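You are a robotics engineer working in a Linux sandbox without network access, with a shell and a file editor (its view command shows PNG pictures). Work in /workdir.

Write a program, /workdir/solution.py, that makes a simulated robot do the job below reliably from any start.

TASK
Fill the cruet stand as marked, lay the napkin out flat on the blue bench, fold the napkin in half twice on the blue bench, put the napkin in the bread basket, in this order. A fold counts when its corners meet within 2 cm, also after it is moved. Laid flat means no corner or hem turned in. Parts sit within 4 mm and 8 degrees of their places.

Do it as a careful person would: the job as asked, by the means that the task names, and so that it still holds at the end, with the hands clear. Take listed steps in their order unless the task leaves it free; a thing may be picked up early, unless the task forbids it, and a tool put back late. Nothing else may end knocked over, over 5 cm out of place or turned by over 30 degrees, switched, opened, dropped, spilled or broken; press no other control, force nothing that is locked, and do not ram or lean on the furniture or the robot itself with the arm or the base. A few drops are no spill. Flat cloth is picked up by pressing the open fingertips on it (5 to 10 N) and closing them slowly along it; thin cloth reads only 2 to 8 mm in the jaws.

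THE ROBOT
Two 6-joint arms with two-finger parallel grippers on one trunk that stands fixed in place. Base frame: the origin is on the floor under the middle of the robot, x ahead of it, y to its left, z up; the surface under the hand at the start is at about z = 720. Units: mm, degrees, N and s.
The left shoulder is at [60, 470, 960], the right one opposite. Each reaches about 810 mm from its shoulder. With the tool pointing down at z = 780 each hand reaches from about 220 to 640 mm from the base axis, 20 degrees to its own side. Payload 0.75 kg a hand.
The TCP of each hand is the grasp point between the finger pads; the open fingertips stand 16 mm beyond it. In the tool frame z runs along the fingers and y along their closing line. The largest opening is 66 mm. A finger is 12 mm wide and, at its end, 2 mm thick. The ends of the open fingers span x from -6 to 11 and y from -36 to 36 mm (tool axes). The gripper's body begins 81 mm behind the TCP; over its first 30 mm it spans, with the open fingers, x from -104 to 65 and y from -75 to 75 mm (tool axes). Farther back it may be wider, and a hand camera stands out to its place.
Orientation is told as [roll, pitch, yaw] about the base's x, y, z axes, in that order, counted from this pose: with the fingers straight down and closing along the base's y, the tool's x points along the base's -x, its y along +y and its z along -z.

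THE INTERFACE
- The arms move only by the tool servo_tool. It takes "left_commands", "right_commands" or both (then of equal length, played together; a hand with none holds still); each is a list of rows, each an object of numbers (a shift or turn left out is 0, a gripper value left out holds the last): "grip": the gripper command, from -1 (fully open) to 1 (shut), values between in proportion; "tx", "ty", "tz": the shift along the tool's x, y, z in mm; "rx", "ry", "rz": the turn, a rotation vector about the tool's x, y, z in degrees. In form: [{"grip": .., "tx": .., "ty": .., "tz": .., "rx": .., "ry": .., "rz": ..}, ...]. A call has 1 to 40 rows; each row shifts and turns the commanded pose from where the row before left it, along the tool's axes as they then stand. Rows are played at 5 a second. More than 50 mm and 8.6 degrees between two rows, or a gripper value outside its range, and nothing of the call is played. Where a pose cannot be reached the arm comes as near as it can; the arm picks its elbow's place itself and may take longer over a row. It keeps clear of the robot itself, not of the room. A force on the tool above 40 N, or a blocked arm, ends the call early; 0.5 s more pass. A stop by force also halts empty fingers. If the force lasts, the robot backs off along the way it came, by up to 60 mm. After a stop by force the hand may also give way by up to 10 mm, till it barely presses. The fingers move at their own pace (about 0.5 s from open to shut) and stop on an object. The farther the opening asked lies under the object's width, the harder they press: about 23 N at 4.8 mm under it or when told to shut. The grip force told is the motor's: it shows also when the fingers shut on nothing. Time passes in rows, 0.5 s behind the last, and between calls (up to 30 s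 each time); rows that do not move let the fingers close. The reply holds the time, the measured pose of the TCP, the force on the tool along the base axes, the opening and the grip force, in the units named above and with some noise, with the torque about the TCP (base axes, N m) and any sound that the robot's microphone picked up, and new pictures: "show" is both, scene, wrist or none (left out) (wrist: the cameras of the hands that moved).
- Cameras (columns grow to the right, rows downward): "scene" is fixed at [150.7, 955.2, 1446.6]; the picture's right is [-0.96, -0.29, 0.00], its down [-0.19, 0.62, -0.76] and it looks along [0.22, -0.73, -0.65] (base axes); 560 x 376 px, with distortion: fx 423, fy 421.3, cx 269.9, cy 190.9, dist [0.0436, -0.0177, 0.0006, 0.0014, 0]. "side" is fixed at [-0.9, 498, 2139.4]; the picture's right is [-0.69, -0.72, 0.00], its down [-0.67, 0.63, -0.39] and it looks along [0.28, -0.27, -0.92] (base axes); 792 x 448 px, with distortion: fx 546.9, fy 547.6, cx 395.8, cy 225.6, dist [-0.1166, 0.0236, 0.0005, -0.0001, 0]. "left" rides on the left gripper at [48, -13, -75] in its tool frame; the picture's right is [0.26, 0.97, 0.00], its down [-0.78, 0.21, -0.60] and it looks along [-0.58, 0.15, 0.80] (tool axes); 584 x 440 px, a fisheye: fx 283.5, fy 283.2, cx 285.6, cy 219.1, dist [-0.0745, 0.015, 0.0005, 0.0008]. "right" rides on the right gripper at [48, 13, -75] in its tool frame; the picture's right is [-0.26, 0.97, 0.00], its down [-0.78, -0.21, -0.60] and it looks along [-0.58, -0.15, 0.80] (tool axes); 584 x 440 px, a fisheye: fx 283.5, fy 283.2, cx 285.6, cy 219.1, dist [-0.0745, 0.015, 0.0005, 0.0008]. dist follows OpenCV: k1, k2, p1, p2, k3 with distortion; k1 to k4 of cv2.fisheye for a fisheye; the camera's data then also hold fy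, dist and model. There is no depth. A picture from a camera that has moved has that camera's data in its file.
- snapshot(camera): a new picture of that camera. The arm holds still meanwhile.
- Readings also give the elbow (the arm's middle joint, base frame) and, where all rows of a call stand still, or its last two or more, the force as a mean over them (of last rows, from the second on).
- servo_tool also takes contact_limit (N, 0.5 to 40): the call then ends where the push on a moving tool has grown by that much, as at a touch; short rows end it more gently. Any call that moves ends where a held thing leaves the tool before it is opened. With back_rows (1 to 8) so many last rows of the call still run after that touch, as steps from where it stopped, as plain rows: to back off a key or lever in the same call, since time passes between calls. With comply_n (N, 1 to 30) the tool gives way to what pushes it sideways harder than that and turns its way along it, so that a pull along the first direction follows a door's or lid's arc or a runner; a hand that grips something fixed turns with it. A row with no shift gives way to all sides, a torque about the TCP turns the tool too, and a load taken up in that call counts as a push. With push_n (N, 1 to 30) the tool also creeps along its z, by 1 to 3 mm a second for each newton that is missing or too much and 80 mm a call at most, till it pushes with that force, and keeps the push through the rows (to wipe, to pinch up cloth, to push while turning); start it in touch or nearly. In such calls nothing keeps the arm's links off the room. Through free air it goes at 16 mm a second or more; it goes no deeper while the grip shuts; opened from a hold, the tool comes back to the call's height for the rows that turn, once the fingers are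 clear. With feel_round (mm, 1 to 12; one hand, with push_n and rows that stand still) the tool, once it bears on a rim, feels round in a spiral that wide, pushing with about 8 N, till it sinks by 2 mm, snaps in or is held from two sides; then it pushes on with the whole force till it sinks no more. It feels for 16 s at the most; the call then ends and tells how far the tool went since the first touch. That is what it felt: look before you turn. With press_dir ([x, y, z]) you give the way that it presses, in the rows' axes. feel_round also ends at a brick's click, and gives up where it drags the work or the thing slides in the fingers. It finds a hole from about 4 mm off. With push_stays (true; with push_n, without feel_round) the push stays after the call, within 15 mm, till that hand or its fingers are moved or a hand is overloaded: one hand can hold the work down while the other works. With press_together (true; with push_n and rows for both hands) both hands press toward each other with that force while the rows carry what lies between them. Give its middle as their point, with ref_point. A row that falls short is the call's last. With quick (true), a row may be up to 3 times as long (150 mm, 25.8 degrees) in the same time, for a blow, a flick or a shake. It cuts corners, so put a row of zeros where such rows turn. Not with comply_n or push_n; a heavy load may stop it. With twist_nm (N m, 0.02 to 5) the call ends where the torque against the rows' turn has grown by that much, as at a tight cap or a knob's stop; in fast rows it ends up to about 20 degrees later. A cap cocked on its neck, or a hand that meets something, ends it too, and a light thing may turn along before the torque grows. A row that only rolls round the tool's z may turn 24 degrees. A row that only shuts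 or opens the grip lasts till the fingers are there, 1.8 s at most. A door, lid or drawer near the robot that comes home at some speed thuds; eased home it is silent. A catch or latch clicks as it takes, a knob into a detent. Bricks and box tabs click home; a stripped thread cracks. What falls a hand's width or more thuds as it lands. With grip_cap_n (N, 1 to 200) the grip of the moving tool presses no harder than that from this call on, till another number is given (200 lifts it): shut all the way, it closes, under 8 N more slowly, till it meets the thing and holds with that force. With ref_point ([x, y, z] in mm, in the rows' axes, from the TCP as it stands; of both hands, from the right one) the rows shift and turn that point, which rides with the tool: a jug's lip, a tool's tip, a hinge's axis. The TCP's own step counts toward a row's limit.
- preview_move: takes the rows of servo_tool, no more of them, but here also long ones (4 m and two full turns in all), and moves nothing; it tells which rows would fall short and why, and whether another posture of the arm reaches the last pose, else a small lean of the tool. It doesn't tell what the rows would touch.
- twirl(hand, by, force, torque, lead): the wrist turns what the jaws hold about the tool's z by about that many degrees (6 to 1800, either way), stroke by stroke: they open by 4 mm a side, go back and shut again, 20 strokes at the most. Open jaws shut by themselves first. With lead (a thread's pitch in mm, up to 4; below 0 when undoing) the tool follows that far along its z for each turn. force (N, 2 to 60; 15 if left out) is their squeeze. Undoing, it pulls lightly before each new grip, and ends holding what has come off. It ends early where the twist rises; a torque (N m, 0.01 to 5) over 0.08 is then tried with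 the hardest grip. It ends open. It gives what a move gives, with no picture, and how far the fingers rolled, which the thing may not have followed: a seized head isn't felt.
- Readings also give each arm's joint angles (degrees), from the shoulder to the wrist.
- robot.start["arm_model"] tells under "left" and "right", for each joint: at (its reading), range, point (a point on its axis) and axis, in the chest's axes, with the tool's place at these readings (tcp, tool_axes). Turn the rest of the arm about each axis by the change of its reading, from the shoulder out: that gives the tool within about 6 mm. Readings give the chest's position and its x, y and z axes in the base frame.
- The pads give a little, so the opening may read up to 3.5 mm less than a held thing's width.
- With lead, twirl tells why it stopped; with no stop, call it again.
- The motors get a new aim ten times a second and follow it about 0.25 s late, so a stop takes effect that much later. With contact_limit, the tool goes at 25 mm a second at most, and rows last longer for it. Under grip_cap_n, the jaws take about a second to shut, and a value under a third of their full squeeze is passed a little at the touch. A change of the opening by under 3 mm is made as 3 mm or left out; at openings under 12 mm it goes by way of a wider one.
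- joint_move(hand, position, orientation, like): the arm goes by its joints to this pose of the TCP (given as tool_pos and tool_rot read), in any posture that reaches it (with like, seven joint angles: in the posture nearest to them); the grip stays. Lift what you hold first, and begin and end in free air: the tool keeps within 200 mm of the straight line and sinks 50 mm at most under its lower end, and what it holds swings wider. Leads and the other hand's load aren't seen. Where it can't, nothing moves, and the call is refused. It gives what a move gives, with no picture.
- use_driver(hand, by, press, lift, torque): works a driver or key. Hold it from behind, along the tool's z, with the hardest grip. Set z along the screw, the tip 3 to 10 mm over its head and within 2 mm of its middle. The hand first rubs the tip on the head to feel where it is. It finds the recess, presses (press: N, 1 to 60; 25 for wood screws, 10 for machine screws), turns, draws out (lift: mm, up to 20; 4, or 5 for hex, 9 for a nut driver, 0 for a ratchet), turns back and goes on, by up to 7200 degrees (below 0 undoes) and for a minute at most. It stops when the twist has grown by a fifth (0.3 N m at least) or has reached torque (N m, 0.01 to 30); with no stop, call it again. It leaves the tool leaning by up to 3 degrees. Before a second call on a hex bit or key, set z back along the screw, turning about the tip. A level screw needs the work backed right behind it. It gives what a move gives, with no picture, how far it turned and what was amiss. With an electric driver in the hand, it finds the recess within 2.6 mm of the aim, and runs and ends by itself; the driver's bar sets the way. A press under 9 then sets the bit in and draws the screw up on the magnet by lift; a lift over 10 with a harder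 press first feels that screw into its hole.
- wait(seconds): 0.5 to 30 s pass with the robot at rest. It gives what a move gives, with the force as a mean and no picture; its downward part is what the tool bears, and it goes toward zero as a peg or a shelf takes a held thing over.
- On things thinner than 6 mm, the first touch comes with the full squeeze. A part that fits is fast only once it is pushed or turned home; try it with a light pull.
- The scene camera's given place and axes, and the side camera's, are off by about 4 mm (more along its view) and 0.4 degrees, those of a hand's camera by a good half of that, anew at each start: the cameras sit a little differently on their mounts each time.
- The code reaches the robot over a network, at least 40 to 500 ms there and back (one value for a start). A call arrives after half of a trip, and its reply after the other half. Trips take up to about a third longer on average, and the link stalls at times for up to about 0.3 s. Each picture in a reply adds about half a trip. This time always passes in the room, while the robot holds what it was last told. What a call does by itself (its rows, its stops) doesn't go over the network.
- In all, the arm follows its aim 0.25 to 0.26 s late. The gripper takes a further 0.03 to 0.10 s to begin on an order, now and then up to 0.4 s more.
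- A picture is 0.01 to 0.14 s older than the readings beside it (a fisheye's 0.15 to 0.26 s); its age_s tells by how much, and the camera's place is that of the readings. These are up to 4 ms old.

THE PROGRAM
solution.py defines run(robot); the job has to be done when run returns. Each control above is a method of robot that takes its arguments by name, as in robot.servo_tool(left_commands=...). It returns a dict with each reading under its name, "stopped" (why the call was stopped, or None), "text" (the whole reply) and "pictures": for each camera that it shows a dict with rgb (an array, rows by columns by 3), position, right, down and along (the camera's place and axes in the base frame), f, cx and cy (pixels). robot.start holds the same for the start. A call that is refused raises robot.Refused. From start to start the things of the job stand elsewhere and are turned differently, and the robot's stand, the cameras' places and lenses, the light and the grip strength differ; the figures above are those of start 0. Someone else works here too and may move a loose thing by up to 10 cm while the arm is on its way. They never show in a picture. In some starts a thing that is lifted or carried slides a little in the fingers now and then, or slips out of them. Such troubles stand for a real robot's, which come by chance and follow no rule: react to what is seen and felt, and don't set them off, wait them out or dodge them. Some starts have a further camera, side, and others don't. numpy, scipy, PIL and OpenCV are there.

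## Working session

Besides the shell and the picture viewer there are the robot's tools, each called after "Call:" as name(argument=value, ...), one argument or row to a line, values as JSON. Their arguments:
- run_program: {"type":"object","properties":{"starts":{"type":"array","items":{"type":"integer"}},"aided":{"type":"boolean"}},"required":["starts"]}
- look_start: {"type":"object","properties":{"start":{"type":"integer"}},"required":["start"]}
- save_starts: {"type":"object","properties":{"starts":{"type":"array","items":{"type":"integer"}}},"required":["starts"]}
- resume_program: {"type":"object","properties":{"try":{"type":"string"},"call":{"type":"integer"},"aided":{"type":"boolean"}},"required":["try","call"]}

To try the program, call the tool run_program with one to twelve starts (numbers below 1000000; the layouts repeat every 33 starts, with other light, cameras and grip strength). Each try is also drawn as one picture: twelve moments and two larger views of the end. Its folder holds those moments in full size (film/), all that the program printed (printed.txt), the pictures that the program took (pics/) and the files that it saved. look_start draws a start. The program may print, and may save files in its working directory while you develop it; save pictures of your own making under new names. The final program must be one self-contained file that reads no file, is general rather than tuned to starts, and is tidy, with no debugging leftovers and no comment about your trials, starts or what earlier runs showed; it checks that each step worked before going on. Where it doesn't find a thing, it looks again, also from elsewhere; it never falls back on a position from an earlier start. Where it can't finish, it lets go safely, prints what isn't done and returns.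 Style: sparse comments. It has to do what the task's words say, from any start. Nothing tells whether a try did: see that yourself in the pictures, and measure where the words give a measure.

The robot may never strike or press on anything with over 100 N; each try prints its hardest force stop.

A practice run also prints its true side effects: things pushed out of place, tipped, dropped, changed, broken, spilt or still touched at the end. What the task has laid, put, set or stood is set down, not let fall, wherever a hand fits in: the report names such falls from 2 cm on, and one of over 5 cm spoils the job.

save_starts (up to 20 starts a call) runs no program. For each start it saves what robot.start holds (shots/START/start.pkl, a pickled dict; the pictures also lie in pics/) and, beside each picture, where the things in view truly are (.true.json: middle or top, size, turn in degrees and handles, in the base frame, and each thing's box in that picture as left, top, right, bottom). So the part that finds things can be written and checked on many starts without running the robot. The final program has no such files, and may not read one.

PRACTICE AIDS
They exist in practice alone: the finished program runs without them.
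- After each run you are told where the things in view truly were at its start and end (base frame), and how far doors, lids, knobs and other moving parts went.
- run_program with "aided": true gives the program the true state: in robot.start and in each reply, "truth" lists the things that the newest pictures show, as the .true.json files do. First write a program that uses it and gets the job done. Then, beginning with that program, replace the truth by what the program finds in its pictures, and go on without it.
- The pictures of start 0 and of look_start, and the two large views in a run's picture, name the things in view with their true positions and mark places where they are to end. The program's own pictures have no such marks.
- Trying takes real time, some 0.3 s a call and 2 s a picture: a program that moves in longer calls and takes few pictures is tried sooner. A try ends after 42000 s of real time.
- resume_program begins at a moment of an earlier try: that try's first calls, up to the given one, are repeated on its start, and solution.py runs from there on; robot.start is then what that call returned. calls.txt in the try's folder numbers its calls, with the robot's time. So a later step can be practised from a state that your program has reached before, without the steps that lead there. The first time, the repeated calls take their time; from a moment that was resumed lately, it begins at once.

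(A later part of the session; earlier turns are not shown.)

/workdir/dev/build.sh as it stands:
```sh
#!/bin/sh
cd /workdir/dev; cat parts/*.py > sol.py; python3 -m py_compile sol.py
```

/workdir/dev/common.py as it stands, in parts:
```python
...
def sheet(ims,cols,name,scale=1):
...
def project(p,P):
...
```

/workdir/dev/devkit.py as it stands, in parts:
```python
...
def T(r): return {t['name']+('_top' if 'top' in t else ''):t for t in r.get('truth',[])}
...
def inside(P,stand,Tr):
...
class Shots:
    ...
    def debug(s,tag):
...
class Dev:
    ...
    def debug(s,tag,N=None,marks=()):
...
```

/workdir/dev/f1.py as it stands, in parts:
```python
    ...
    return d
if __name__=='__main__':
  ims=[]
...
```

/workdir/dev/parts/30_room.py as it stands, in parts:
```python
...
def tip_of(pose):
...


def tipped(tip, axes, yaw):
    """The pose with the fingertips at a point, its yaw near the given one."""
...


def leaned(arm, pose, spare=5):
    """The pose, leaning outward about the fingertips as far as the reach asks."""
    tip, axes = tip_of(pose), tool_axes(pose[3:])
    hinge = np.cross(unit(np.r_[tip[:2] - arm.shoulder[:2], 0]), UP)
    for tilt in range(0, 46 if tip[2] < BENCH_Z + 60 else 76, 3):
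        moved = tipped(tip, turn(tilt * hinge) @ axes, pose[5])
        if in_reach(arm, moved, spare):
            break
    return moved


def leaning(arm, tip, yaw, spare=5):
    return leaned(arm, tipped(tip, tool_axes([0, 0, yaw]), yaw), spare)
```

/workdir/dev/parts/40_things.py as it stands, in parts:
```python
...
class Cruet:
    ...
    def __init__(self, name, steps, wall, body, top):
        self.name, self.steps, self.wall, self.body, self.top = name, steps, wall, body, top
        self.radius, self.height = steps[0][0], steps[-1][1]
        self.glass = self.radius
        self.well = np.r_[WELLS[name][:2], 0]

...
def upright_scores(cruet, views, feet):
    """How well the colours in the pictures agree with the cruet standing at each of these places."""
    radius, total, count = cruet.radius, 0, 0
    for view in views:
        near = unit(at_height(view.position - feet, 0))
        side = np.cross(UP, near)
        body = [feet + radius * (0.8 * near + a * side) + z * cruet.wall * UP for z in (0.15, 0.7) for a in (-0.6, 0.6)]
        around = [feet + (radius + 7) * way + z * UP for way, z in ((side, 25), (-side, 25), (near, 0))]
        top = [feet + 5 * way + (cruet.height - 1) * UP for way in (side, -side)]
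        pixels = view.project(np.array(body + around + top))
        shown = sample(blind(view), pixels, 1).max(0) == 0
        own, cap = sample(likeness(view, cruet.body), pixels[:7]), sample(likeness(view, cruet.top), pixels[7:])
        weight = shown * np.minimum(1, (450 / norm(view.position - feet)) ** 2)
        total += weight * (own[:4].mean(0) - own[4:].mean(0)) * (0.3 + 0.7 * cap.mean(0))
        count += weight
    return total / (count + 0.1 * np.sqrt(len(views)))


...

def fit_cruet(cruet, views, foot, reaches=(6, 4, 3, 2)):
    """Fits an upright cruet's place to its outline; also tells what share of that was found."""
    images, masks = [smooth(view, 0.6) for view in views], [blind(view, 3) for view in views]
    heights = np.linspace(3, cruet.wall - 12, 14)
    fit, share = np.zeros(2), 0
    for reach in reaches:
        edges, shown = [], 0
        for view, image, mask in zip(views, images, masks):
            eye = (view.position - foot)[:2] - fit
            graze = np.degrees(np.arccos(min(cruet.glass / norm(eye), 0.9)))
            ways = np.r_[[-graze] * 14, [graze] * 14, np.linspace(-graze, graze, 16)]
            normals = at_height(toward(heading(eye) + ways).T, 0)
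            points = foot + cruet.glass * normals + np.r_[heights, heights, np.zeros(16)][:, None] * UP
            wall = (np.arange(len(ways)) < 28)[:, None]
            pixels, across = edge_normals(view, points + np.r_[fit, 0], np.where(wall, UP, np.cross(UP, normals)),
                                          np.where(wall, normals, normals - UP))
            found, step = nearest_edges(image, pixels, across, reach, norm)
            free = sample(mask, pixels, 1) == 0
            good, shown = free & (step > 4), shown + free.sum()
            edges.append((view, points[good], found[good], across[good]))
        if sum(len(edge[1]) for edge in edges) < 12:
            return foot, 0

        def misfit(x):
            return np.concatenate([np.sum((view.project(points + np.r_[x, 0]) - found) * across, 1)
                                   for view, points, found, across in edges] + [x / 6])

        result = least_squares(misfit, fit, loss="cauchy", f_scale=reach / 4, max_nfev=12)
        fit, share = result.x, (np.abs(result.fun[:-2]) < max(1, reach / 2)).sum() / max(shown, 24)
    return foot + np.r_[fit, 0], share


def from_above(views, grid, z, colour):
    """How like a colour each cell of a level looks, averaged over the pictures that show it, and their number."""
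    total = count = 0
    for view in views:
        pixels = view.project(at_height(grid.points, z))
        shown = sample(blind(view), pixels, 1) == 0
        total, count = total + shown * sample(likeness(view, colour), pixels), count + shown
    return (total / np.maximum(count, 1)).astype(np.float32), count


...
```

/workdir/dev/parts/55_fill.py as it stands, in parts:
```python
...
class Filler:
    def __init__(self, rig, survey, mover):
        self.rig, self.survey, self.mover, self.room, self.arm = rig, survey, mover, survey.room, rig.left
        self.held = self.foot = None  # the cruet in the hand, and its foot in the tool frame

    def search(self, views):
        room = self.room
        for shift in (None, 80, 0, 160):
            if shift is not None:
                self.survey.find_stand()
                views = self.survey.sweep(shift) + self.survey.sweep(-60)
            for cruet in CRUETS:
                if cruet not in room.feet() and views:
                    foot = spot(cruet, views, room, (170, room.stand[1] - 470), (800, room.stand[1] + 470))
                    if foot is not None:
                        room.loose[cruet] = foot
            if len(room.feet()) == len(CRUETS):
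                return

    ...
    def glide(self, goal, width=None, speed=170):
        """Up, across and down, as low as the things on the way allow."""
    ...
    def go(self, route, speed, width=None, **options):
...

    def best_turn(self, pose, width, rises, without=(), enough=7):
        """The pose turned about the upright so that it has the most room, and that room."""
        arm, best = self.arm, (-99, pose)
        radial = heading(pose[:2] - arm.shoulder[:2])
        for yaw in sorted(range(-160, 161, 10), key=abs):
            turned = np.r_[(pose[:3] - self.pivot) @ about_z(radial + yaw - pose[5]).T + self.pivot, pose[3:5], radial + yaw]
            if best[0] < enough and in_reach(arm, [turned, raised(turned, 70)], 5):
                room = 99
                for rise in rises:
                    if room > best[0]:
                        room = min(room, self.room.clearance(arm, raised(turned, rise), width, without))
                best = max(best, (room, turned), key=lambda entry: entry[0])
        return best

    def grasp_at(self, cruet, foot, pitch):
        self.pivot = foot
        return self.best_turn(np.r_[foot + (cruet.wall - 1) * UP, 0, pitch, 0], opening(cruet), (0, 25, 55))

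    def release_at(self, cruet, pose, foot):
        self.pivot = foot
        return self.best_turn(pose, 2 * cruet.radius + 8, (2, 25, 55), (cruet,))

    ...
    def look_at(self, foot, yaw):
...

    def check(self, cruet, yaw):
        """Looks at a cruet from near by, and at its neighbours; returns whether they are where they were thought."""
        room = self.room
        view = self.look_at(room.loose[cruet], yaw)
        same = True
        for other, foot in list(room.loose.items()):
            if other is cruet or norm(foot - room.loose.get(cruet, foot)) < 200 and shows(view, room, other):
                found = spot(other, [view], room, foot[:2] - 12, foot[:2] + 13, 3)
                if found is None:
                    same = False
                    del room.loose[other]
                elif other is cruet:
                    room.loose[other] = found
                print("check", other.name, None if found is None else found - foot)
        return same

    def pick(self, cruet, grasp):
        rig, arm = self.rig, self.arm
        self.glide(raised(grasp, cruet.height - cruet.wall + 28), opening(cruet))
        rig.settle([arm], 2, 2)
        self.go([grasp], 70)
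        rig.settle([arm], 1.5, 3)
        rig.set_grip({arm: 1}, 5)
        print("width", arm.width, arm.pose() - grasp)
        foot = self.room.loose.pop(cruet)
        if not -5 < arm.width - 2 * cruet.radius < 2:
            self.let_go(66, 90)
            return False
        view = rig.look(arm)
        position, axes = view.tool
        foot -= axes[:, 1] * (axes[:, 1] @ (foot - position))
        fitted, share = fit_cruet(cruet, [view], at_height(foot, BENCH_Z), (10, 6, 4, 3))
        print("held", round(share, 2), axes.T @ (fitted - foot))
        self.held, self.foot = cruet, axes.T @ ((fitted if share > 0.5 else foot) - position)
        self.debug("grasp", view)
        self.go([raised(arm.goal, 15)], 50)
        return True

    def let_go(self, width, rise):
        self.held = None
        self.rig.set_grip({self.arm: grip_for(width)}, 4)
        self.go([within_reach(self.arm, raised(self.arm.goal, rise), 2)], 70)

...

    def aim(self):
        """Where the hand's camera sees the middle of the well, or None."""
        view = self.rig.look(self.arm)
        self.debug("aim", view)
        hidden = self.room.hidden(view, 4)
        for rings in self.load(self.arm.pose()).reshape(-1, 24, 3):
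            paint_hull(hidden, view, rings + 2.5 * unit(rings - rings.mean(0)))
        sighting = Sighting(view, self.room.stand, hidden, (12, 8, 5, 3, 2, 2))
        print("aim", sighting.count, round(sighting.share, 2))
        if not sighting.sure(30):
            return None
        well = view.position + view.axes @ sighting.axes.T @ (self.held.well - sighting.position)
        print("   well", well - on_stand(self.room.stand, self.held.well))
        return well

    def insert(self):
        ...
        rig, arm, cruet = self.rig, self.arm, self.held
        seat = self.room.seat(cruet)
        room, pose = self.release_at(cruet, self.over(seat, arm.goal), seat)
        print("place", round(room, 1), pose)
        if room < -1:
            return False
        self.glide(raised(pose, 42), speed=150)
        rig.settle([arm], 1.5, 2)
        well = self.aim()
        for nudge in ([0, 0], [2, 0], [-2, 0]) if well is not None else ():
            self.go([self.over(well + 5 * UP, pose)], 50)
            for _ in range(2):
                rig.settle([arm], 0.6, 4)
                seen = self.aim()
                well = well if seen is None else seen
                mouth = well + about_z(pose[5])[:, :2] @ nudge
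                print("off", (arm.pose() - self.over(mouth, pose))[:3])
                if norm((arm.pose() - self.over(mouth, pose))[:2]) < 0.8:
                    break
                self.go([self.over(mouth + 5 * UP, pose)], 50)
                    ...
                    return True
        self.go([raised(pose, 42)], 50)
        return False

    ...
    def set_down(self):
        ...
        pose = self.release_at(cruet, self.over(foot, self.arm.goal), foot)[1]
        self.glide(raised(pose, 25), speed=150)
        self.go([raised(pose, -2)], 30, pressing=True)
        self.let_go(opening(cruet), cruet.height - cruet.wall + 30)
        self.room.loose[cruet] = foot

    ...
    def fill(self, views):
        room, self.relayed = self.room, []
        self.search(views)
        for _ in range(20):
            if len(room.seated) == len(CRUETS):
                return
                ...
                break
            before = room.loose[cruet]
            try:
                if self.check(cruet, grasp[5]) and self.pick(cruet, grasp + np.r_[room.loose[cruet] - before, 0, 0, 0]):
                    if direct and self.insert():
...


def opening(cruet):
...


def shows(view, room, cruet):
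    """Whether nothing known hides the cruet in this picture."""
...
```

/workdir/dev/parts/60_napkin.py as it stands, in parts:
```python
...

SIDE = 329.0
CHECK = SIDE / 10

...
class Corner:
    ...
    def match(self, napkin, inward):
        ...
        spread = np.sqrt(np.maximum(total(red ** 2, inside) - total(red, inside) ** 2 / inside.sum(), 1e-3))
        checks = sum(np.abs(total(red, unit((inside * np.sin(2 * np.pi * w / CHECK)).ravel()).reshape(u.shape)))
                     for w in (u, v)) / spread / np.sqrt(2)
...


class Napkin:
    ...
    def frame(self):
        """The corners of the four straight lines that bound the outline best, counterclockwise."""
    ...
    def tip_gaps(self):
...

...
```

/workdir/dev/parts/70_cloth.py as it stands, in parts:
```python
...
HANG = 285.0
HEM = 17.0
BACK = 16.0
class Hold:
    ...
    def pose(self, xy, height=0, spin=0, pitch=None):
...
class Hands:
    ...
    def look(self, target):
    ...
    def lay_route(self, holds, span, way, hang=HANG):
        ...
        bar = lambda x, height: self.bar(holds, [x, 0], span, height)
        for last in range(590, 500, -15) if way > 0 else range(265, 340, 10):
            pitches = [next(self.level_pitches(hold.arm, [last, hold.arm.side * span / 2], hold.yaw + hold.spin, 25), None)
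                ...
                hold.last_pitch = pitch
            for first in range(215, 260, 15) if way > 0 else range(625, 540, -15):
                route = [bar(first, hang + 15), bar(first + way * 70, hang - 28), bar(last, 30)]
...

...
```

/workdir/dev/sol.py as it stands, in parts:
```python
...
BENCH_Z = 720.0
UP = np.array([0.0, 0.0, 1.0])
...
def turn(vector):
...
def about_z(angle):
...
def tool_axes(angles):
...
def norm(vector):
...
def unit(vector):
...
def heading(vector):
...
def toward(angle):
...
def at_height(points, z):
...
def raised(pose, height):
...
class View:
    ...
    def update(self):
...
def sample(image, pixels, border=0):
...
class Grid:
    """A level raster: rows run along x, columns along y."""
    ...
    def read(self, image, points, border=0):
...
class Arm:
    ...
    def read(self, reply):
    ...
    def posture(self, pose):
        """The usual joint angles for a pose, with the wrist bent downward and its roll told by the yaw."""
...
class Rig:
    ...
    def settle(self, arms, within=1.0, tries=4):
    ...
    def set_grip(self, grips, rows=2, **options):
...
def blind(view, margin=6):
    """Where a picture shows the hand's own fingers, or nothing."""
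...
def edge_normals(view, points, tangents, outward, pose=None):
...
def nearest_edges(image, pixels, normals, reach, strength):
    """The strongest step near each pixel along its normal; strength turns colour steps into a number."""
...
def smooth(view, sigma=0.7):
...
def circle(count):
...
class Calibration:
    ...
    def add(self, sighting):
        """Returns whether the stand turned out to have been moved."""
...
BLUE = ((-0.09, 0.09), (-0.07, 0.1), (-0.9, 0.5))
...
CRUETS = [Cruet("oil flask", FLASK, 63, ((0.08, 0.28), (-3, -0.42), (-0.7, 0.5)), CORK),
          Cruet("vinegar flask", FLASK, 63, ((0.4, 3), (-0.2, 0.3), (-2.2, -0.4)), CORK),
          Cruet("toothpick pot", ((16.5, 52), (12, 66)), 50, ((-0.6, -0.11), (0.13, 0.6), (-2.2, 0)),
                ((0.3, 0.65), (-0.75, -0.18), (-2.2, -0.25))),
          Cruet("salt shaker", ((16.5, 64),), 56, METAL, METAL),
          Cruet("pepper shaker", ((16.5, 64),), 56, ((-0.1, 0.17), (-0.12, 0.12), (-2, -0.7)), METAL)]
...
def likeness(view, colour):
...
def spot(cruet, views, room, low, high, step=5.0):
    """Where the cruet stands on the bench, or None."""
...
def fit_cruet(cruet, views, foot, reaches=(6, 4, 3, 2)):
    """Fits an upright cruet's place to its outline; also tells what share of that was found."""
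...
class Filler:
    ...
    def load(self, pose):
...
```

View /workdir/dev/o.png

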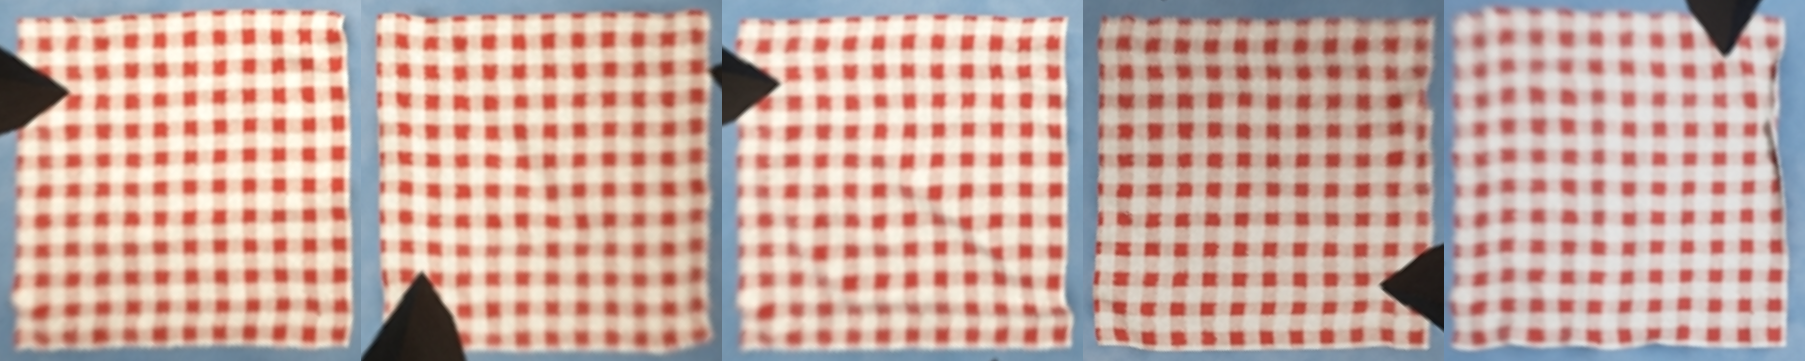

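```bash
cd /workdir; grep -v "^plan\|^aim\|^   well\|^OFF" runs/056_start10/out.txt | sed -n '9,44p' | cut -c1-60 | paste -sd'|' ; cd dev; cat > g4.py <<'E'
from devkit import *
by={c.name:c for c in CRUETS}
for f in sorted(glob.glob('/workdir/runs/055*/log.pkl')):
    out=[]
    for tag,name,v,foot,e,p in pickle.load(open(f,'rb')):
        if tag=='grasp' and e and 'flask' in name:
            c=by[name]; pos,ax=v.tool; tf=np.r_[p[:2],720]; way=unit(at_height(-ax[:,0],0)); r=[]
            for gl in (24,24.5,25):
                c.glass=gl; ft,sh=fit_cruet(c,[v],tf+2*way,(10,6,4,3)); r.append((ft-tf)@way)
            out.append('%s %s %.2f'%(name[:3],np.round(r,1),sh))
    print(f[18:24],*out)
E
python3 g4.py
```

```text
check vinegar flask [8.2 2.1 0. ]|width 48.4 [ 0.2 -1.2  0.2 -0.2 -0.  -0.1]|held 0.44 [ 0.  -2.2  0. ]|place 10.2 [352.8 380.5 790.1   0.  -20.   73. ]|off [-0.4  0.4  4. ]|in [ 0.1  3.4  6.5  0.3 -0.6 -0.7]|off [ 0.5 -2.6  5.8]|off [-0.7 -0.4  4.2]|in [ 2.8  0.1  6.4 -0.8  0.1  0.2]|off [1.8 2.  6.4]|off [0.2 0.2 3.7]|in [ 1.1  0.8  6.5 -0.4 -0.4 -0.6]|check toothpick pot [-0.7  0.8  0. ]|check vinegar flask None|check toothpick pot [-0.5  0.8  0. ]|check vinegar flask None|check toothpick pot [-0.8  0.5  0. ]|check vinegar flask None|check toothpick pot [-0.8  0.5  0. ]|check vinegar flask None|check toothpick pot [-0.9  0.4  0. ]|check vinegar flask None|check toothpick pot [-0.6  0.2  0. ]|check vinegar flask [8.3 2.1 0. ]|width 48.3 [0.6 0.1 0.5 0.  0.4 0.3]|held 0.57 [ 3.7 -1.3 -1.3]|place 12.9 [351.7 384.6 790.5   0.  -20.   83.4]|off [0.1 0.4 4.7]|in [ 1.2  2.7  4.8 -0.5 -0.4 -0.3]|off [ 1.7 -0.7  5. ]|off [-0.2 -0.2  4.4]|in [ 0.8  1.2  4.1 -0.3 -0.2 -0.6]|off [-0.1  2.3  5.8]|off [-1.  -0.3  4.4]|in [ 1.4  1.4  6.1 -0.2 -0.5 -0.6]|check toothpick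 pot [-0.8  0.4  0. ]
start0 oil [-5.8 -5.1 -4.3] 0.97 vin [-3.7 -3.2 -2.2] 0.95
start1 oil [-3.1 -0.9 -0.2] 1.00 vin [-2.6 -1.3 -0.4] 0.95
start2 oil [-1.3 -1.  -0.2] 0.93 vin [0.3 1.1 1.8] 0.86
start5 oil [1.8 2.6 3.1] 0.90 oil [1.7 2.2 2.8] 0.87 vin [2.1 2.9 3.2] 0.90
start7 oil [-3.7 -1.4 -0.7] 1.00 vin [-1.8 -1.2 -0.5] 0.78
start9 oil [-2.7 -1.6 -0.7] 0.95 oil [-1.9 -0.9 -0.2] 0.95 vin [-0.6  0.2  0.9] 0.82
```

```bash
cd /workdir/dev; cat > g5.py <<'E'
from devkit import *
from common import sheet
by={c.name:c for c in CRUETS}; ims=[]
for s,names in ((0,'ov'),(5,'v'),(7,'v'),(9,'os')):
    seen=set()
    for tag,name,v,foot,e,p in pickle.load(open('/workdir/runs/055_start%d/log.pkl'%s,'rb')):
        if tag=='grasp' and name[0] in names and name not in seen:
            seen.add(name); c=by[name]; pos,ax=v.tool; ft=pos+ax@foot; im=cv2.resize(v.rgb,None,fx=2,fy=2,interpolation=cv2.INTER_CUBIC)
            for z in (0,):
                for q in v.project(c.radius*circle(24)+z*UP+ft): cv2.circle(im,tuple((2*q+.5).round().astype(int).tolist()),1,(255,0,255),-1)
            ims.append(im[230:720,330:830])
sheet(ims,3,'o.png',1)
E
python3 g5.py
```

```text
(no output)
```

View /workdir/dev/o.png

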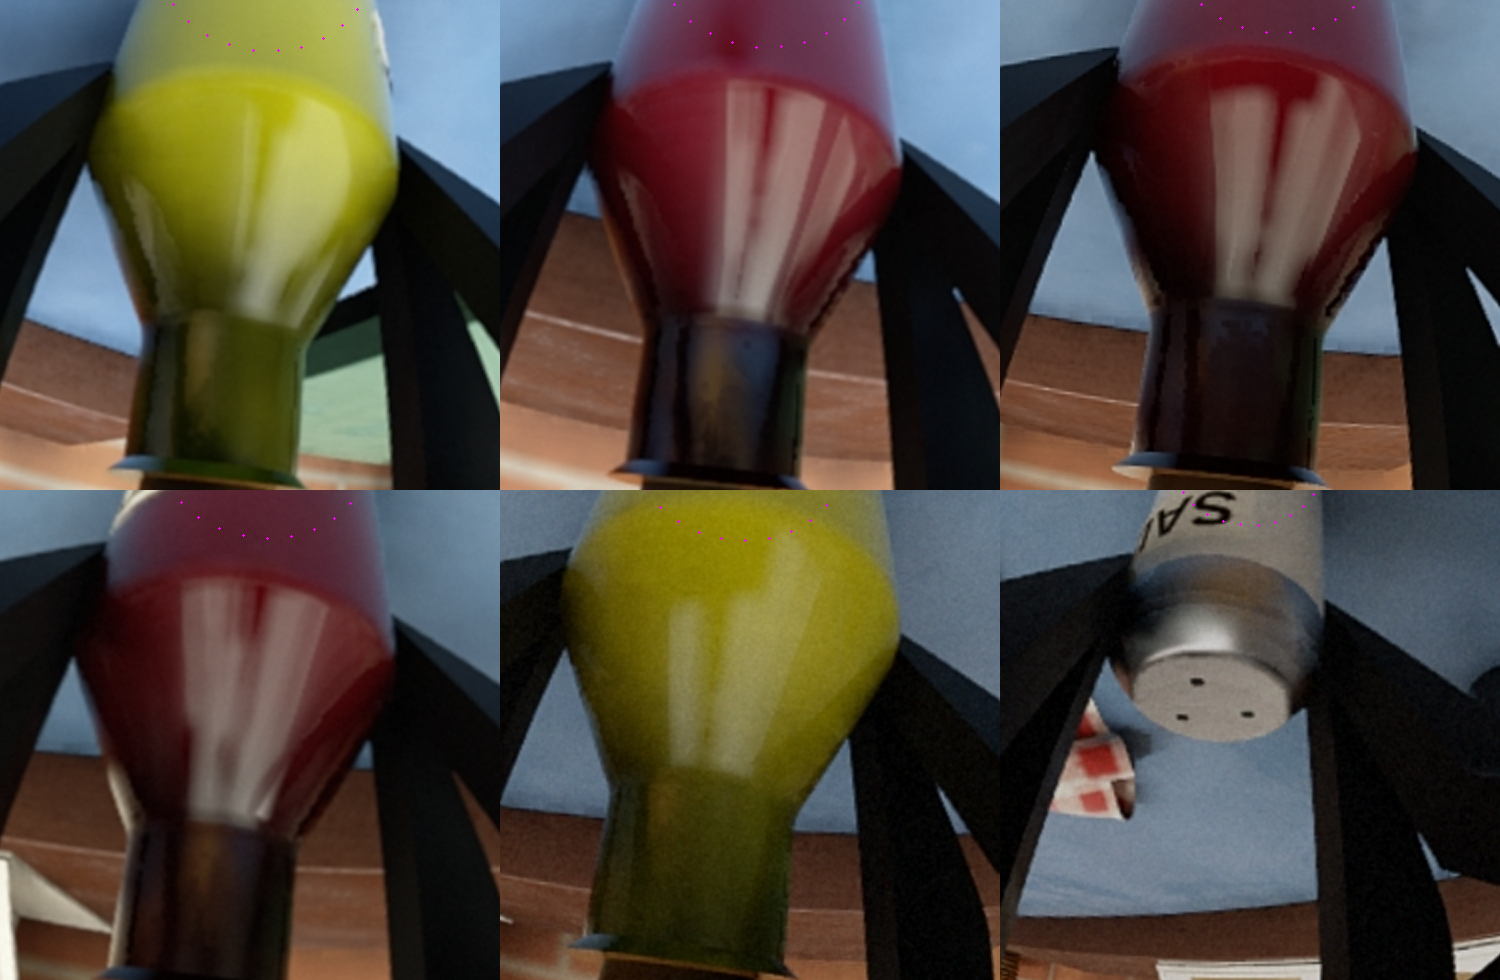

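```bash
cd /workdir/dev; cat > g6.py <<'E'
from devkit import *
by={c.name:c for c in CRUETS}
def fit_rings(view,foot,rings,reaches=(14,8,4,3),sz=1.0):
    image,mask=smooth(view,1.0),blind(view,3); fit=np.zeros(3); res=[]
    for reach in reaches:
        eye=heading(view.position-foot-fit); normals=at_height(toward(eye+np.linspace(-50,50,24)).T,0)
        points=np.vstack([foot+r*normals+z*UP for r,z in rings]); normals=np.tile(normals,(len(rings),1))
        pixels,across=edge_normals(view,points+fit,np.cross(UP,normals),normals-UP)
        found,step=nearest_edges(image,pixels,across,reach,norm); good=(sample(mask,pixels,1)==0)&(step>2)
        f=lambda x:np.r_[np.sum((view.project(points[good]+x)-found[good])*across[good],1),x/[6,6,sz]]
        r=least_squares(f,fit,loss='cauchy',f_scale=reach/4,max_nfev=12); fit=r.x
    return foot+fit,(np.abs(r.fun[:-3])<1.2).sum()/len(points)
if __name__=='__main__':
  for f in sorted(glob.glob('/workdir/runs/055*/log.pkl')):
    L=pickle.load(open(f,'rb'))
    for k,(tag,name,v,foot,e,p) in enumerate(L):
        if tag=='grasp' and k+1<len(L) and L[k+1][0]=='aim' and L[k+1][4]:
            _,_,va,_,ea,pa=L[k+1]; c=by[name]; pos,ax=v.tool
            cen=pos+ax@(va.tool[1].T@(pa-va.tool[0])); tf=np.r_[cen[:2],720]; way=unit(at_height(-ax[:,0],0))
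            out=[f[18:24],name[:3],'tilt',ea['tilt'],'dz %.1f'%(cen[2]-720-c.height/2),'used %.1f'%((pos+ax@foot-tf)@way)]
            if 'flask' in name:
                for rings in ([(25,64)],[(10,93)]):
                    for off in (-4,4):
                        ft,sh=fit_rings(v,tf+off*way,rings,sz=.01); out.append('%.1f/%.2f'%((ft-tf)@way,sh))
                    out.append('|')
            print(*out)
E
python3 g6.py | sort -k2,2
```

```text
start0 oil tilt 0 dz -2.4 used -2.8 -3.0/0.67 -1.5/0.42 | -13.5/0.75 13.6/0.50 |
start1 oil tilt 1 dz -0.1 used -0.8 0.2/0.42 2.1/0.42 | -5.1/0.79 -5.0/0.79 |
start2 oil tilt 0 dz 0.4 used 0.8 1.4/0.71 2.4/0.38 | -3.7/0.67 -3.7/0.67 |
start5 oil tilt 0 dz -13.8 used 5.7 -5.2/0.21 6.6/0.67 | -0.5/0.62 2.4/0.62 |
start5 oil tilt 0 dz 0.4 used 0.8 1.5/0.75 1.4/0.75 | -4.8/0.67 -3.8/0.79 |
start7 oil tilt 1 dz -0.2 used -0.4 -0.1/0.58 1.8/0.42 | -6.2/0.83 -6.2/0.92 |
start9 oil tilt 0 dz -0.2 used -0.5 0.2/0.67 0.7/0.75 | -5.6/0.75 -5.5/0.75 |
start9 oil tilt 0 dz 0.0 used 12.2 0.1/0.67 0.7/0.62 | -5.1/0.67 -3.2/0.67 |
start0 pep tilt 0 dz -1.3 used 1.5
start1 pep tilt 1 dz -3.2 used -0.8
start2 pep tilt 1 dz 1.6 used 1.0
start5 pep tilt 0 dz 1.5 used -0.1
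start7 pep tilt 0 dz 0.3 used 0.3
start9 pep tilt 0 dz -0.0 used -0.4
start0 sal tilt 0 dz 0.1 used -0.6
start1 sal tilt 2 dz 0.4 used -1.1
start2 sal tilt 0 dz 0.9 used 0.2
start5 sal tilt 0 dz 1.0 used -0.1
start7 sal tilt 0 dz 0.1 used -0.1
start9 sal tilt 0 dz -0.0 used -0.9
start0 too tilt 0 dz -3.1 used -0.8
start1 too tilt 1 dz -0.5 used -0.9
start2 too tilt 1 dz 1.2 used 0.2
start5 too tilt 0 dz 2.0 used 0.0
start7 too tilt 0 dz 0.6 used -0.8
start9 too tilt 0 dz 0.5 used -0.8
start0 vin tilt 1 dz -1.4 used 0.6 0.7/0.62 2.2/0.50 | -8.8/0.88 -8.3/0.38 |
start1 vin tilt 0 dz -3.2 used -1.1 0.7/0.50 0.7/0.58 | -4.3/0.71 -4.6/0.71 |
start2 vin tilt 0 dz 1.4 used 2.0 -8.9/0.29 3.3/0.58 | -1.4/0.79 -1.5/0.79 |
start5 vin tilt 0 dz 1.2 used 0.4 1.0/0.79 3.8/0.42 | -3.9/0.79 -3.9/0.83 |
start7 vin tilt 0 dz -0.2 used 0.7 1.2/0.62 3.1/0.42 | -4.4/0.75 -4.3/0.75 |
start9 vin tilt 0 dz -0.3 used 0.6 -3.1/0.33 3.5/0.46 | -5.0/0.75 -4.8/0.75 |
```

```bash
cd /workdir/dev; cat f1.py | head -20; python3 - <<'E'
p='parts/40_things.py'; s=open(p).read()
s=s.replace("def fit_cruet(cruet, views, foot, reaches=(6, 4, 3, 2)):","def fit_cruet(cruet, views, foot, reaches=(6, 4, 3, 2), fade=1.0):")
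s=s.replace("fit, share = np.zeros(2), 0","fit, share = np.zeros(3), 0")
s=s.replace("eye = (view.position - foot)[:2] - fit\n","eye = (view.position - foot - fit)[:2]\n")
s=s.replace("cruet.glass","cruet.radius").replace("        self.glass = self.radius\n","")
s=s.replace("edge_normals(view, points + np.r_[fit, 0], np.where","edge_normals(view, shifted(points, normals, fit), np.where")
s=s.replace("edges.append((view, points[good], found[good], across[good]))","edges.append((view, points[good], normals[good], found[good], across[good]))")
s=s.replace('''np.sum((view.project(points + np.r_[x, 0]) - found) * across, 1)
                                   for view, points, found, across in edges] + [x / 6])''','''np.sum((view.project(shifted(points, normals, x)) - found) * across, 1)
                                   for view, points, normals, found, across in edges] + [x / [6, 6, fade]])''')
s=s.replace("result.fun[:-2]","result.fun[:-3]").replace("return foot + np.r_[fit, 0], share","return foot + np.r_[fit[:2], 0], share")
s=s.replace("    for reach in reaches:\n        edges, shown","    shifted = lambda points, normals, x: points + np.r_[x[:2], 0] + x[2] * normals\n    for reach in reaches:\n        edges, shown")
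open(p,'w').write(s)
E
./build.sh; cat > g7.py <<'E'
from f1 import *
from devkit import *
import collections
R=collections.defaultdict(list); SC=collections.defaultdict(list)
for s in (1,2,4,5,13,15,21,23,26):
    d=pickle.load(open('/workdir/runs/053_start%d/log.pkl'%s,'rb')); V=[v.update() for v in d['V']]
    for c in CRUETS:
        if c.name not in d['T']: continue
        p=inside(d['T'][c.name]['centre'],d['C'].stand,d['T']); p[2]=720
        near=[v for v in V if norm(v.position-p)<480 and sample(blind(v),v.project(np.vstack(c.rings(6))+p),1).max()==0]
        if len(near)<2: continue
        ref,sh=fit_cruet(c,V,p)
        if sh<.4: continue
        for v in near:
            way=unit(at_height(ref-v.position,0)); row=[]
            for fade in (.01,2):
                f,sh=fit_cruet(c,[v],ref,fade=fade); row+=[(f-ref)@way,sh]
            feet=at_height(Grid(ref[:2]-6,ref[:2]+7,3).points,720)
            R[c.name].append(row+[upright_scores(c,[v],feet).max()])
for k,v in R.items():
    v=np.array(v); print(k[:3],len(v),*[np.percentile(v[:,i],[3,25,50,75,97]).round(2).tolist() for i in range(5)],sep='\n   ' if 'flask' in k else ' ')
E
python3 g7.py
```

```text
from devkit import *
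from common import sheet
SS=[1,2,4,5,7,9,13,15,21,23,26,30]
def data(s):
    d=pickle.load(open('/workdir/runs/053_start%d/log.pkl'%s,'rb'))
    for v in d['V']+d['W']: v.update()
    return d
if __name__=='__main__':
  ims=[]
  for s in SS:
    d=data(s); C=d['C']; Tr=d['T']
    print(s,[p.round(1).tolist() for p in C.places],Tr['cruet stand']['centre'][:2],Tr['cruet stand']['yaw'],''.join(('L' if x.view.arm.side>0 else 'R')+str(k) for x,k in C.sightings),'mis',np.round([norm(x.misfit(x.view.arm.errors,C.places[k])) for x,k in C.sightings]).astype(int))
    row=[]
    for n in WELLS:
        if n not in Tr: row.append(np.zeros((64,192,3),np.uint8)); continue
        p=inside(Tr[n]['centre'],C.stand,Tr); c=[]
        for v in d['V']:
            px=v.project(p); 
            if 32<px[0]<552 and 32<px[1]<408 and blind(v)[int(px[1]),int(px[0])]==0: c.append((norm(p-v.position),v.rgb[int(px[1])-32:int(px[1])+32,int(px[0])-32:int(px[0])+32]))
        c.sort(key=lambda e:e[0]); print(len(c),end=' '); c=[e[1] for e in c[:3]]+[np.zeros((64,64,3),np.uint8)]*3
oil
   29
   [0.06, 0.56, 0.8, 1.78, 3.23]
   [0.66, 0.86, 0.93, 0.98, 1.0]
   [-2.26, 0.19, 0.76, 1.22, 2.51]
   [0.76, 0.89, 0.95, 0.98, 1.0]
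   [0.17, 0.58, 0.86, 0.91, 0.91]
vin
   37
   [0.47, 1.26, 1.7, 2.15, 8.43]
   [0.59, 0.73, 0.82, 0.95, 1.0]
   [-2.07, -0.65, 0.04, 1.23, 2.73]
   [0.71, 0.91, 0.95, 1.0, 1.0]
   [0.34, 0.58, 0.85, 0.91, 0.91]
too 32 [-0.06, 0.58, 0.93, 1.49, 7.4] [0.66, 0.81, 0.89, 0.91, 0.96] [-1.78, -0.63, 0.28, 0.83, 8.69] [0.68, 0.84, 0.89, 0.94, 1.0] [0.18, 0.47, 0.68, 0.77, 0.91]
pep 36 [-0.09, 0.85, 1.43, 2.32, 2.86] [0.71, 0.82, 0.86, 0.91, 1.0] [-2.37, -0.21, 0.18, 1.07, 2.19] [0.71, 0.84, 0.89, 0.94, 1.0] [0.08, 0.45, 0.67, 0.8, 0.89]
sal 40 [-1.15, 0.05, 0.46, 0.68, 6.32] [0.75, 0.84, 0.91, 0.93, 0.97] [-0.77, 0.46, 0.96, 1.2, 2.22] [0.8, 0.89, 0.91, 0.93, 0.95] [0.46, 0.75, 0.88, 0.91, 0.91]
```

```bash
cd /workdir/dev; python3 - <<'E'
p='parts/40_things.py'; s=open(p).read()
s=s.replace("reaches=(6, 4, 3, 2), fade=1.0):","reaches=(6, 4, 3, 2)):").replace("x / [6, 6, fade]","x / [6, 6, 2]")
s=s.replace('''Fits an upright cruet's place to its outline; also tells what share of that was found."""''','''Fits an upright cruet's place and seeming radius to its outline; also tells what share of that was found."""''')
s=s.replace('''def from_above(''','''def bands(cruet, view, foot, axis):
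    """How the colour changes up the near side of a cruet, each half millimetre."""
    heights = np.arange(cruet.wall - 25, cruet.height - 5 + 10 * (cruet.height < 100), 0.5)
    radii = np.interp(heights, *zip(*[(0, cruet.radius)] + cruet.taper))
    near = unit(np.cross(axis, np.cross(view.position - foot, axis)))
    ways = np.array([turn(angle * axis) @ near for angle in range(-40, 41, 4)])
    points = foot + heights[:, None, None] * axis + radii[:, None, None] * ways
    colours = sample(np.log(smooth(view, 1.0) + 20), view.project(points))
    return np.median(colours[2:] - colours[:-2], 1)


def band_shift(before, after):
    """By how many millimetres the bands have moved, and how well they then agree."""
    agree = [unit(before[max(0, k):len(before) + min(0, k)].ravel()) @ unit(after[max(0, -k):len(after) - max(0, k)].ravel())
             for k in range(-24, 25)]
    return np.argmax(agree) / 2 - 12, max(agree)


def from_above(''')
s=s.replace('''        self.well = np.r_''','''        self.taper = [(64, 25), (93, 10)] if self.height > 100 else [(57, 17), (64, 12), (70, 4)]
        self.well = np.r_''')
open(p,'w').write(s)
E
./build.sh; cat > g8.py <<'E'
from devkit import *
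by={c.name:c for c in CRUETS}
for f in sorted(glob.glob('/workdir/runs/055*/log.pkl')):
    out=[]
    for tag,name,v,foot,e,p in pickle.load(open(f,'rb')):
        c=by[name]; pos,ax=v.tool
        if tag=='grasp': axis=ax.T@UP; b0=bands(c,v,pos+ax@foot,UP); out.append('\n  '+name[:3]); n=0
        elif tag=='aim':
            n+=1
            if n<3 or e and e['tilt']>2 and n<6: out.append('%.1f/%.2f%s'%(*band_shift(b0,bands(c,v,pos+ax@foot,ax@axis)),'(t%d)'%e['tilt'] if e and e['tilt']>1 else ''))
    print(f[18:24],' '.join(out).replace('\n  ',' |'))
E
python3 g8.py
```

```text
start0  |oil 0.0/0.74 0.5/0.78 -2.0/0.36(t4)  |vin 0.0/0.79 -0.5/0.77  |too 2.0/0.75 1.5/0.80  |sal 0.0/0.79 0.0/0.81  |pep 0.0/0.79 0.5/0.71
start1  |oil 0.0/0.83 0.0/0.81  |vin 4.0/0.83 4.0/0.81  |too 0.0/0.64 0.0/0.60  |sal -0.5/0.74(t2) -0.5/0.84(t2)  |pep 2.0/0.56 1.0/0.46
start2  |oil 0.5/0.90 0.0/0.89  |vin 0.5/0.80 0.0/0.79  |too 0.5/0.59 0.0/0.61  |pep -0.5/0.79 -0.5/0.78  |sal 1.0/0.60 1.0/0.63
start5  |oil 0.5/0.19 -4.5/0.20  |oil 0.0/0.85 0.0/0.90  |vin 0.0/0.79 0.0/0.82  |too 0.0/0.74 0.0/0.59  |sal 0.5/0.50 0.5/0.50  |pep 0.0/0.79 0.0/0.82
start7  |oil 0.5/0.86 -0.5/0.86  |vin 0.0/0.88 0.0/0.86  |too  |too 0.5/0.92 0.0/0.93  |sal  |sal -0.5/0.75 -1.0/0.67  |pep 0.0/0.88 0.0/0.87
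start9  |oil 0.5/0.85 0.0/0.81 0.5/0.33(t7)  |oil 0.0/0.68 0.5/0.68  |vin 0.0/0.86 0.0/0.80  |too -1.0/0.81 -0.5/0.78  |sal 0.5/0.66 0.0/0.76  |pep -0.5/0.69 -1.0/0.61
```

```bash
cd /workdir/dev; python3 - <<'E'
p='parts/55_fill.py'; s=open(p).read()
s=s.replace('''        self.held = self.foot = None  # the cruet in the hand, and its foot in the tool frame
''','''        self.held = self.foot = self.axis = self.bands = None  # the cruet in the hand, and how it sits there
        self.relayed, self.doubted, self.regripped = [], [], []
''')
s=s.replace("def best_turn(self, pose, width, rises, without=(), enough=7):","def best_turn(self, pose, pivot, width, rises, without=(), enough=7):")
s=s.replace("self.pivot) @ about_z(radial + yaw - pose[5]).T + self.pivot,","pivot) @ about_z(radial + yaw - pose[5]).T + pivot,")
s=s.replace("        self.pivot = foot\n","")
s=s.replace("0, pitch, 0], opening(cruet), (0, 25, 55))","0, pitch, 0], foot, opening(cruet), (0, 25, 55))").replace("self.best_turn(pose, 2 * cruet.radius + 8","self.best_turn(pose, foot, 2 * cruet.radius + 8")
a=s.index("    def check("); b=s.index("    def let_go(")
s=s[:a]+'''    def check(self, cruet, yaw):
        """Looks at a cruet and its neighbours from near by; returns the picture if they are where they were thought."""
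        room = self.room
        known, same = room.loose[cruet], True
        for turned in (35, -35):
            view = self.look_at(known, yaw + turned)
            found = spot(cruet, [view], room, known[:2] - 12, known[:2] + 13, 3)
            if found is not None:
                break
        print("check", cruet.name, None if found is None else found - known)
        for other, foot in list(room.loose.items()):
            if other is not cruet and norm(foot - known) < 200 and shows(view, room, other) and self.doubted.count(other) < 2:
                feet = at_height(Grid(foot[:2] - 9, foot[:2] + 10, 3).points, BENCH_Z)
                if upright_scores(other, [view], feet).max() < 0.07:
                    print("doubt", other.name)
                    self.doubted.append(other)
                    del room.loose[other]
                    same = False
        if found is None:
            del room.loose[cruet]
            return None
        room.loose[cruet] = found
        return view if same else None

    def refit(self, cruet, views, foot, way):
        """The best fit from several first guesses along a line, or None."""
        foot, share = max((fit_cruet(cruet, views, foot + shift * way, (8, 6, 4, 3)) for shift in (0, -4, 4, -9, 9)),
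                          key=lambda fit: fit[1] - 0.012 * norm(fit[0] - foot))
        return foot if share > 0.55 else None

    def pick(self, cruet, grasp):
        rig, arm, room = self.rig, self.arm, self.room
        planned = room.loose[cruet]
        view = self.check(cruet, grasp[5])
        if view is None:
            return False
        way, above = at_height(toward(grasp[5]), 0), cruet.height - cruet.wall + 28
        self.glide(raised(grasp + np.r_[room.loose[cruet] - planned, 0, 0, 0], above), opening(cruet))
        rig.settle([arm], 2, 2)
        close = rig.look(arm)
        known = room.loose.pop(cruet)
        pixels = close.project(known + np.array([[0, 0, 20], [0, 0, cruet.wall - 10]]) - 0.9 * cruet.radius * way)
        foot = self.refit(cruet, [view, close], known, way)
        print("hover", None if foot is None else foot - known, sample(likeness(close, BLUE), pixels), fit_cruet(cruet, [close], known)[1])
        self.debug("hover", close)
        if foot is None or fit_cruet(cruet, [close], foot)[1] < 0.3:
            return False
        grasp = grasp + np.r_[foot - planned, 0, 0, 0]
        self.go([raised(grasp, above - 10), grasp], 70)
        rig.settle([arm], 1.5, 3)
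        rig.set_grip({arm: 1}, 5)
        print("width", arm.width, arm.pose() - grasp)
        if not -5 < arm.width - 2 * cruet.radius < 2:
            self.let_go(66, 90)
            return False
        view = rig.look(arm)
        position, axes = view.tool
        foot = at_height(foot - axes[:, 1] * (axes[:, 1] @ (foot - position)), BENCH_Z)
        fitted = self.refit(cruet, [view], foot, way)
        print("held", None if fitted is None else (fitted - foot) @ way)
        foot = foot if fitted is None else foot + way * (way @ (fitted - foot))
        self.held, self.foot, self.axis = cruet, axes.T @ (foot - position), axes.T @ UP
        self.bands = bands(cruet, view, foot, UP)
        self.debug("grasp", view)
        self.go([raised(arm.goal, 15)], 50)
        return True

    def has_slid(self, view):
        """Follows a small slide of the held cruet; tells of a larger one."""
        position, axes = view.tool
        shift, agreement = band_shift(self.bands, bands(self.held, view, position + axes @ self.foot, axes @ self.axis))
        print("slide", shift, round(agreement, 2))
        if agreement > 0.4 and abs(shift) <= 5:
            self.foot = self.foot - shift * self.axis * (abs(shift) > 1)
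            return False
        self.regripped.append(self.held)
        return self.regripped.count(self.held) <= 2

'''+s[b:]
s=s.replace('''    def aim(self):
        """Where the hand's camera sees the middle of the well, or None."""
        view = self.rig.look(self.arm)
''','''    def aim(self, view):
        """Where the hand's camera sees the middle of the well, or None."""
''')
s=s.replace('''        well = self.aim()
        for nudge in ([0, 0], [2, 0], [-2, 0]) if well is not None else ():''','''        view = rig.look(arm)
        well = None if self.has_slid(view) else self.aim(view)
        for nudge in ([0, 0], [-2, 0], [2, 0]) if well is not None else ():''')
s=s.replace("seen = self.aim()","seen = self.aim(rig.look(arm))")
s=s.replace('''        self.go([raised(pose, 42)], 50)
        return False''','''        self.go([raised(arm.goal, pose[2] + 48 - arm.goal[2])], 50)
        return False''')
s=s.replace('''        self.glide(raised(pose, 25), speed=150)
        self.go([raised(pose, -2)], 30, pressing=True)
''','''        self.glide(raised(pose, 30), speed=150)
        self.rig.settle([self.arm], 1.5, 2)
        for height in range(24, -17, -5):
            self.go([raised(pose, height)], 30, pressing=True)
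            if self.arm.pose()[2] > pose[2] + height + 4.5:
                break
        print("set down at", height)
''')
s=s.replace("room, self.relayed = self.room, []","room = self.room")
s=s.replace('''            before = room.loose[cruet]
''','').replace("if self.check(cruet, grasp[5]) and self.pick(cruet, grasp + np.r_[room.loose[cruet] - before, 0, 0, 0]):","if self.pick(cruet, grasp):")
s=s.replace("for _ in range(20):","for _ in range(30):")
open(p,'w').write(s)

p='parts/30_room.py'; s=open(p).read()
a=s.index("def leaned("); b=s.index("def leaning(")
s=s[:a]+'''def leaned(arm, pose, spare=14):
    """The pose, leaning outward about the fingertips as far as the reach asks."""
    tip, axes = tip_of(pose), tool_axes(pose[3:])
    hinge = np.cross(unit(np.r_[tip[:2] - arm.shoulder[:2], 0]), UP)
    best = (-999, pose)
    for tilt in range(0, 46 if tip[2] < BENCH_Z + 60 else 76, 3):
        moved = tipped(tip, turn(tilt * hinge) @ axes, pose[5])
        room = arm.posture(moved)[1]
        if room > (spare if tip[2] > BENCH_Z + 120 else 5):
            return moved
        best = max(best, (room - tilt / 10, moved), key=lambda entry: entry[0])
    return best[1]


def leaning(arm, tip, yaw):
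    return leaned(arm, tipped(tip, tool_axes([0, 0, yaw]), yaw))
'''
open(p,'w').write(s)

p='parts/60_napkin.py'; s=open(p).read()
s=s.replace("SIDE = 329.0\nCHECK = SIDE / 10","SIDE = 330.0\nCHECK = 29.3  # the period of the checks; the napkin's midlines are borders between stripes")
s=s.replace("np.sin(2 * np.pi * w / CHECK)","np.sin(2 * np.pi * (w - SIDE / 2) / CHECK)")
s+='''
    def is_flat(self):
        return (self.area > 0.985 * SIDE ** 2 and SIDE - 7 < self.sides.min() and self.sides.max() < SIDE + 12
                and self.tip_gaps.max() < 10 and max(self.dents) < 9)

    def is_folded(self, times):
        sides = np.sort(self.sides)
        wanted = SIDE / np.array([2, 2, times, times])
        return np.abs(sides - wanted).max() < 25 and self.area > 0.9 * SIDE ** 2 / 2 ** times

    def stripes(self, point, way):
        """The stripes that cross a line through a point, as a wave's amplitude and phase there."""
        along, across = np.arange(-58, 58.1, 2.0), np.arange(-12, 18, 2.0)
        inward = toward(heading(way) + 90)
        inward *= np.sign(inward @ (self.middle - point))
        profile = self.grid.read(self.red, point + along[:, None, None] * way + across[:, None] * inward).mean(1)
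        return np.sum((profile - profile.mean()) * np.hanning(len(along)) * np.exp(2j * np.pi * along / CHECK))

    def midline(self, inset):
        """Points on the line that halves the napkin, inside its left and its right edge, told by the checks."""
        first = np.argmax(self.frame[:, 1] + np.roll(self.frame[:, 1], -1))
        a, b, c, d = np.roll(self.frame, -first, 0)
        ends, ways = np.array([a + b, c + d]) / 2, unit(np.array([b - a, c - d]))
        points = ends + inset * unit(ends[::-1] - ends)
        waves = np.array([self.stripes(point, way) for point, way in zip(points, ways)])
        shifts = np.angle(waves * -1j * np.sign(waves.sum().imag)) / (2 * np.pi) * CHECK
        print("midline", shifts, np.abs(waves))
        return points + shifts[:, None] * ways
'''
open(p,'w').write(s)

p='parts/70_cloth.py'; s=open(p).read()
s=s.replace("range(590, 500, -15) if way > 0 else range(265, 340, 10)","range(590, 500, -15) if way > 0 else range(285, 340, 10)")
s=s.replace("range(625, 540, -15)","range(int(min(660, self.room.ledge[0] - 25)), 540, -15)")
s=s.replace("HEM = 17.0","HEM = 19.0")
open(p,'w').write(s)
E
./build.sh; sed -n '/def fold_route/,$p' parts/70_cloth.py | head -5; cat ../runs/052_start0/solution.py | sed -n 5,14p; grep -n "second_places" -B3 -A3 ../runs/04[01]_start0/solution.py | head -20
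```

```text
    def fold_route(self, holds, end, across, ahead, drag):
        """Lifts a ridge till both halves hang, and lays them down behind it."""
        line, middle = holds[0].point - holds[1].point, (holds[0].point + holds[1].point) / 2
        span, hang = norm(line), SIDE / 2 - holds[0].width / 2
        start = end - (hang + drag) * ahead
    d=toward(43); a,b=np.array([622,238.])-45*d,np.array([297,-72.])+45*d
    H.stroke({L:[a,a+10*d],R:[b,b-10*d]},5); N,oc=shot(); print(shear(oc)); keep(g,S,'s1.pkl',T0=T0)
    l,r=(oc[2]+oc[3])[:2]/2,(oc[0]+oc[1])[:2]/2; u=unit(l-r)
    def dbg(tag):
        nap(tag)
        if tag=='start':
            for a in g.arms: shot.put(g.look(a).rgb)
    H.debug=dbg
    H.fold(*H.plan_fold(np.array([l-12*u,r+12*u]),66,H.first_places())); N,oc=shot(); print(gaps(oc)); keep(g,S,T0=T0)
```

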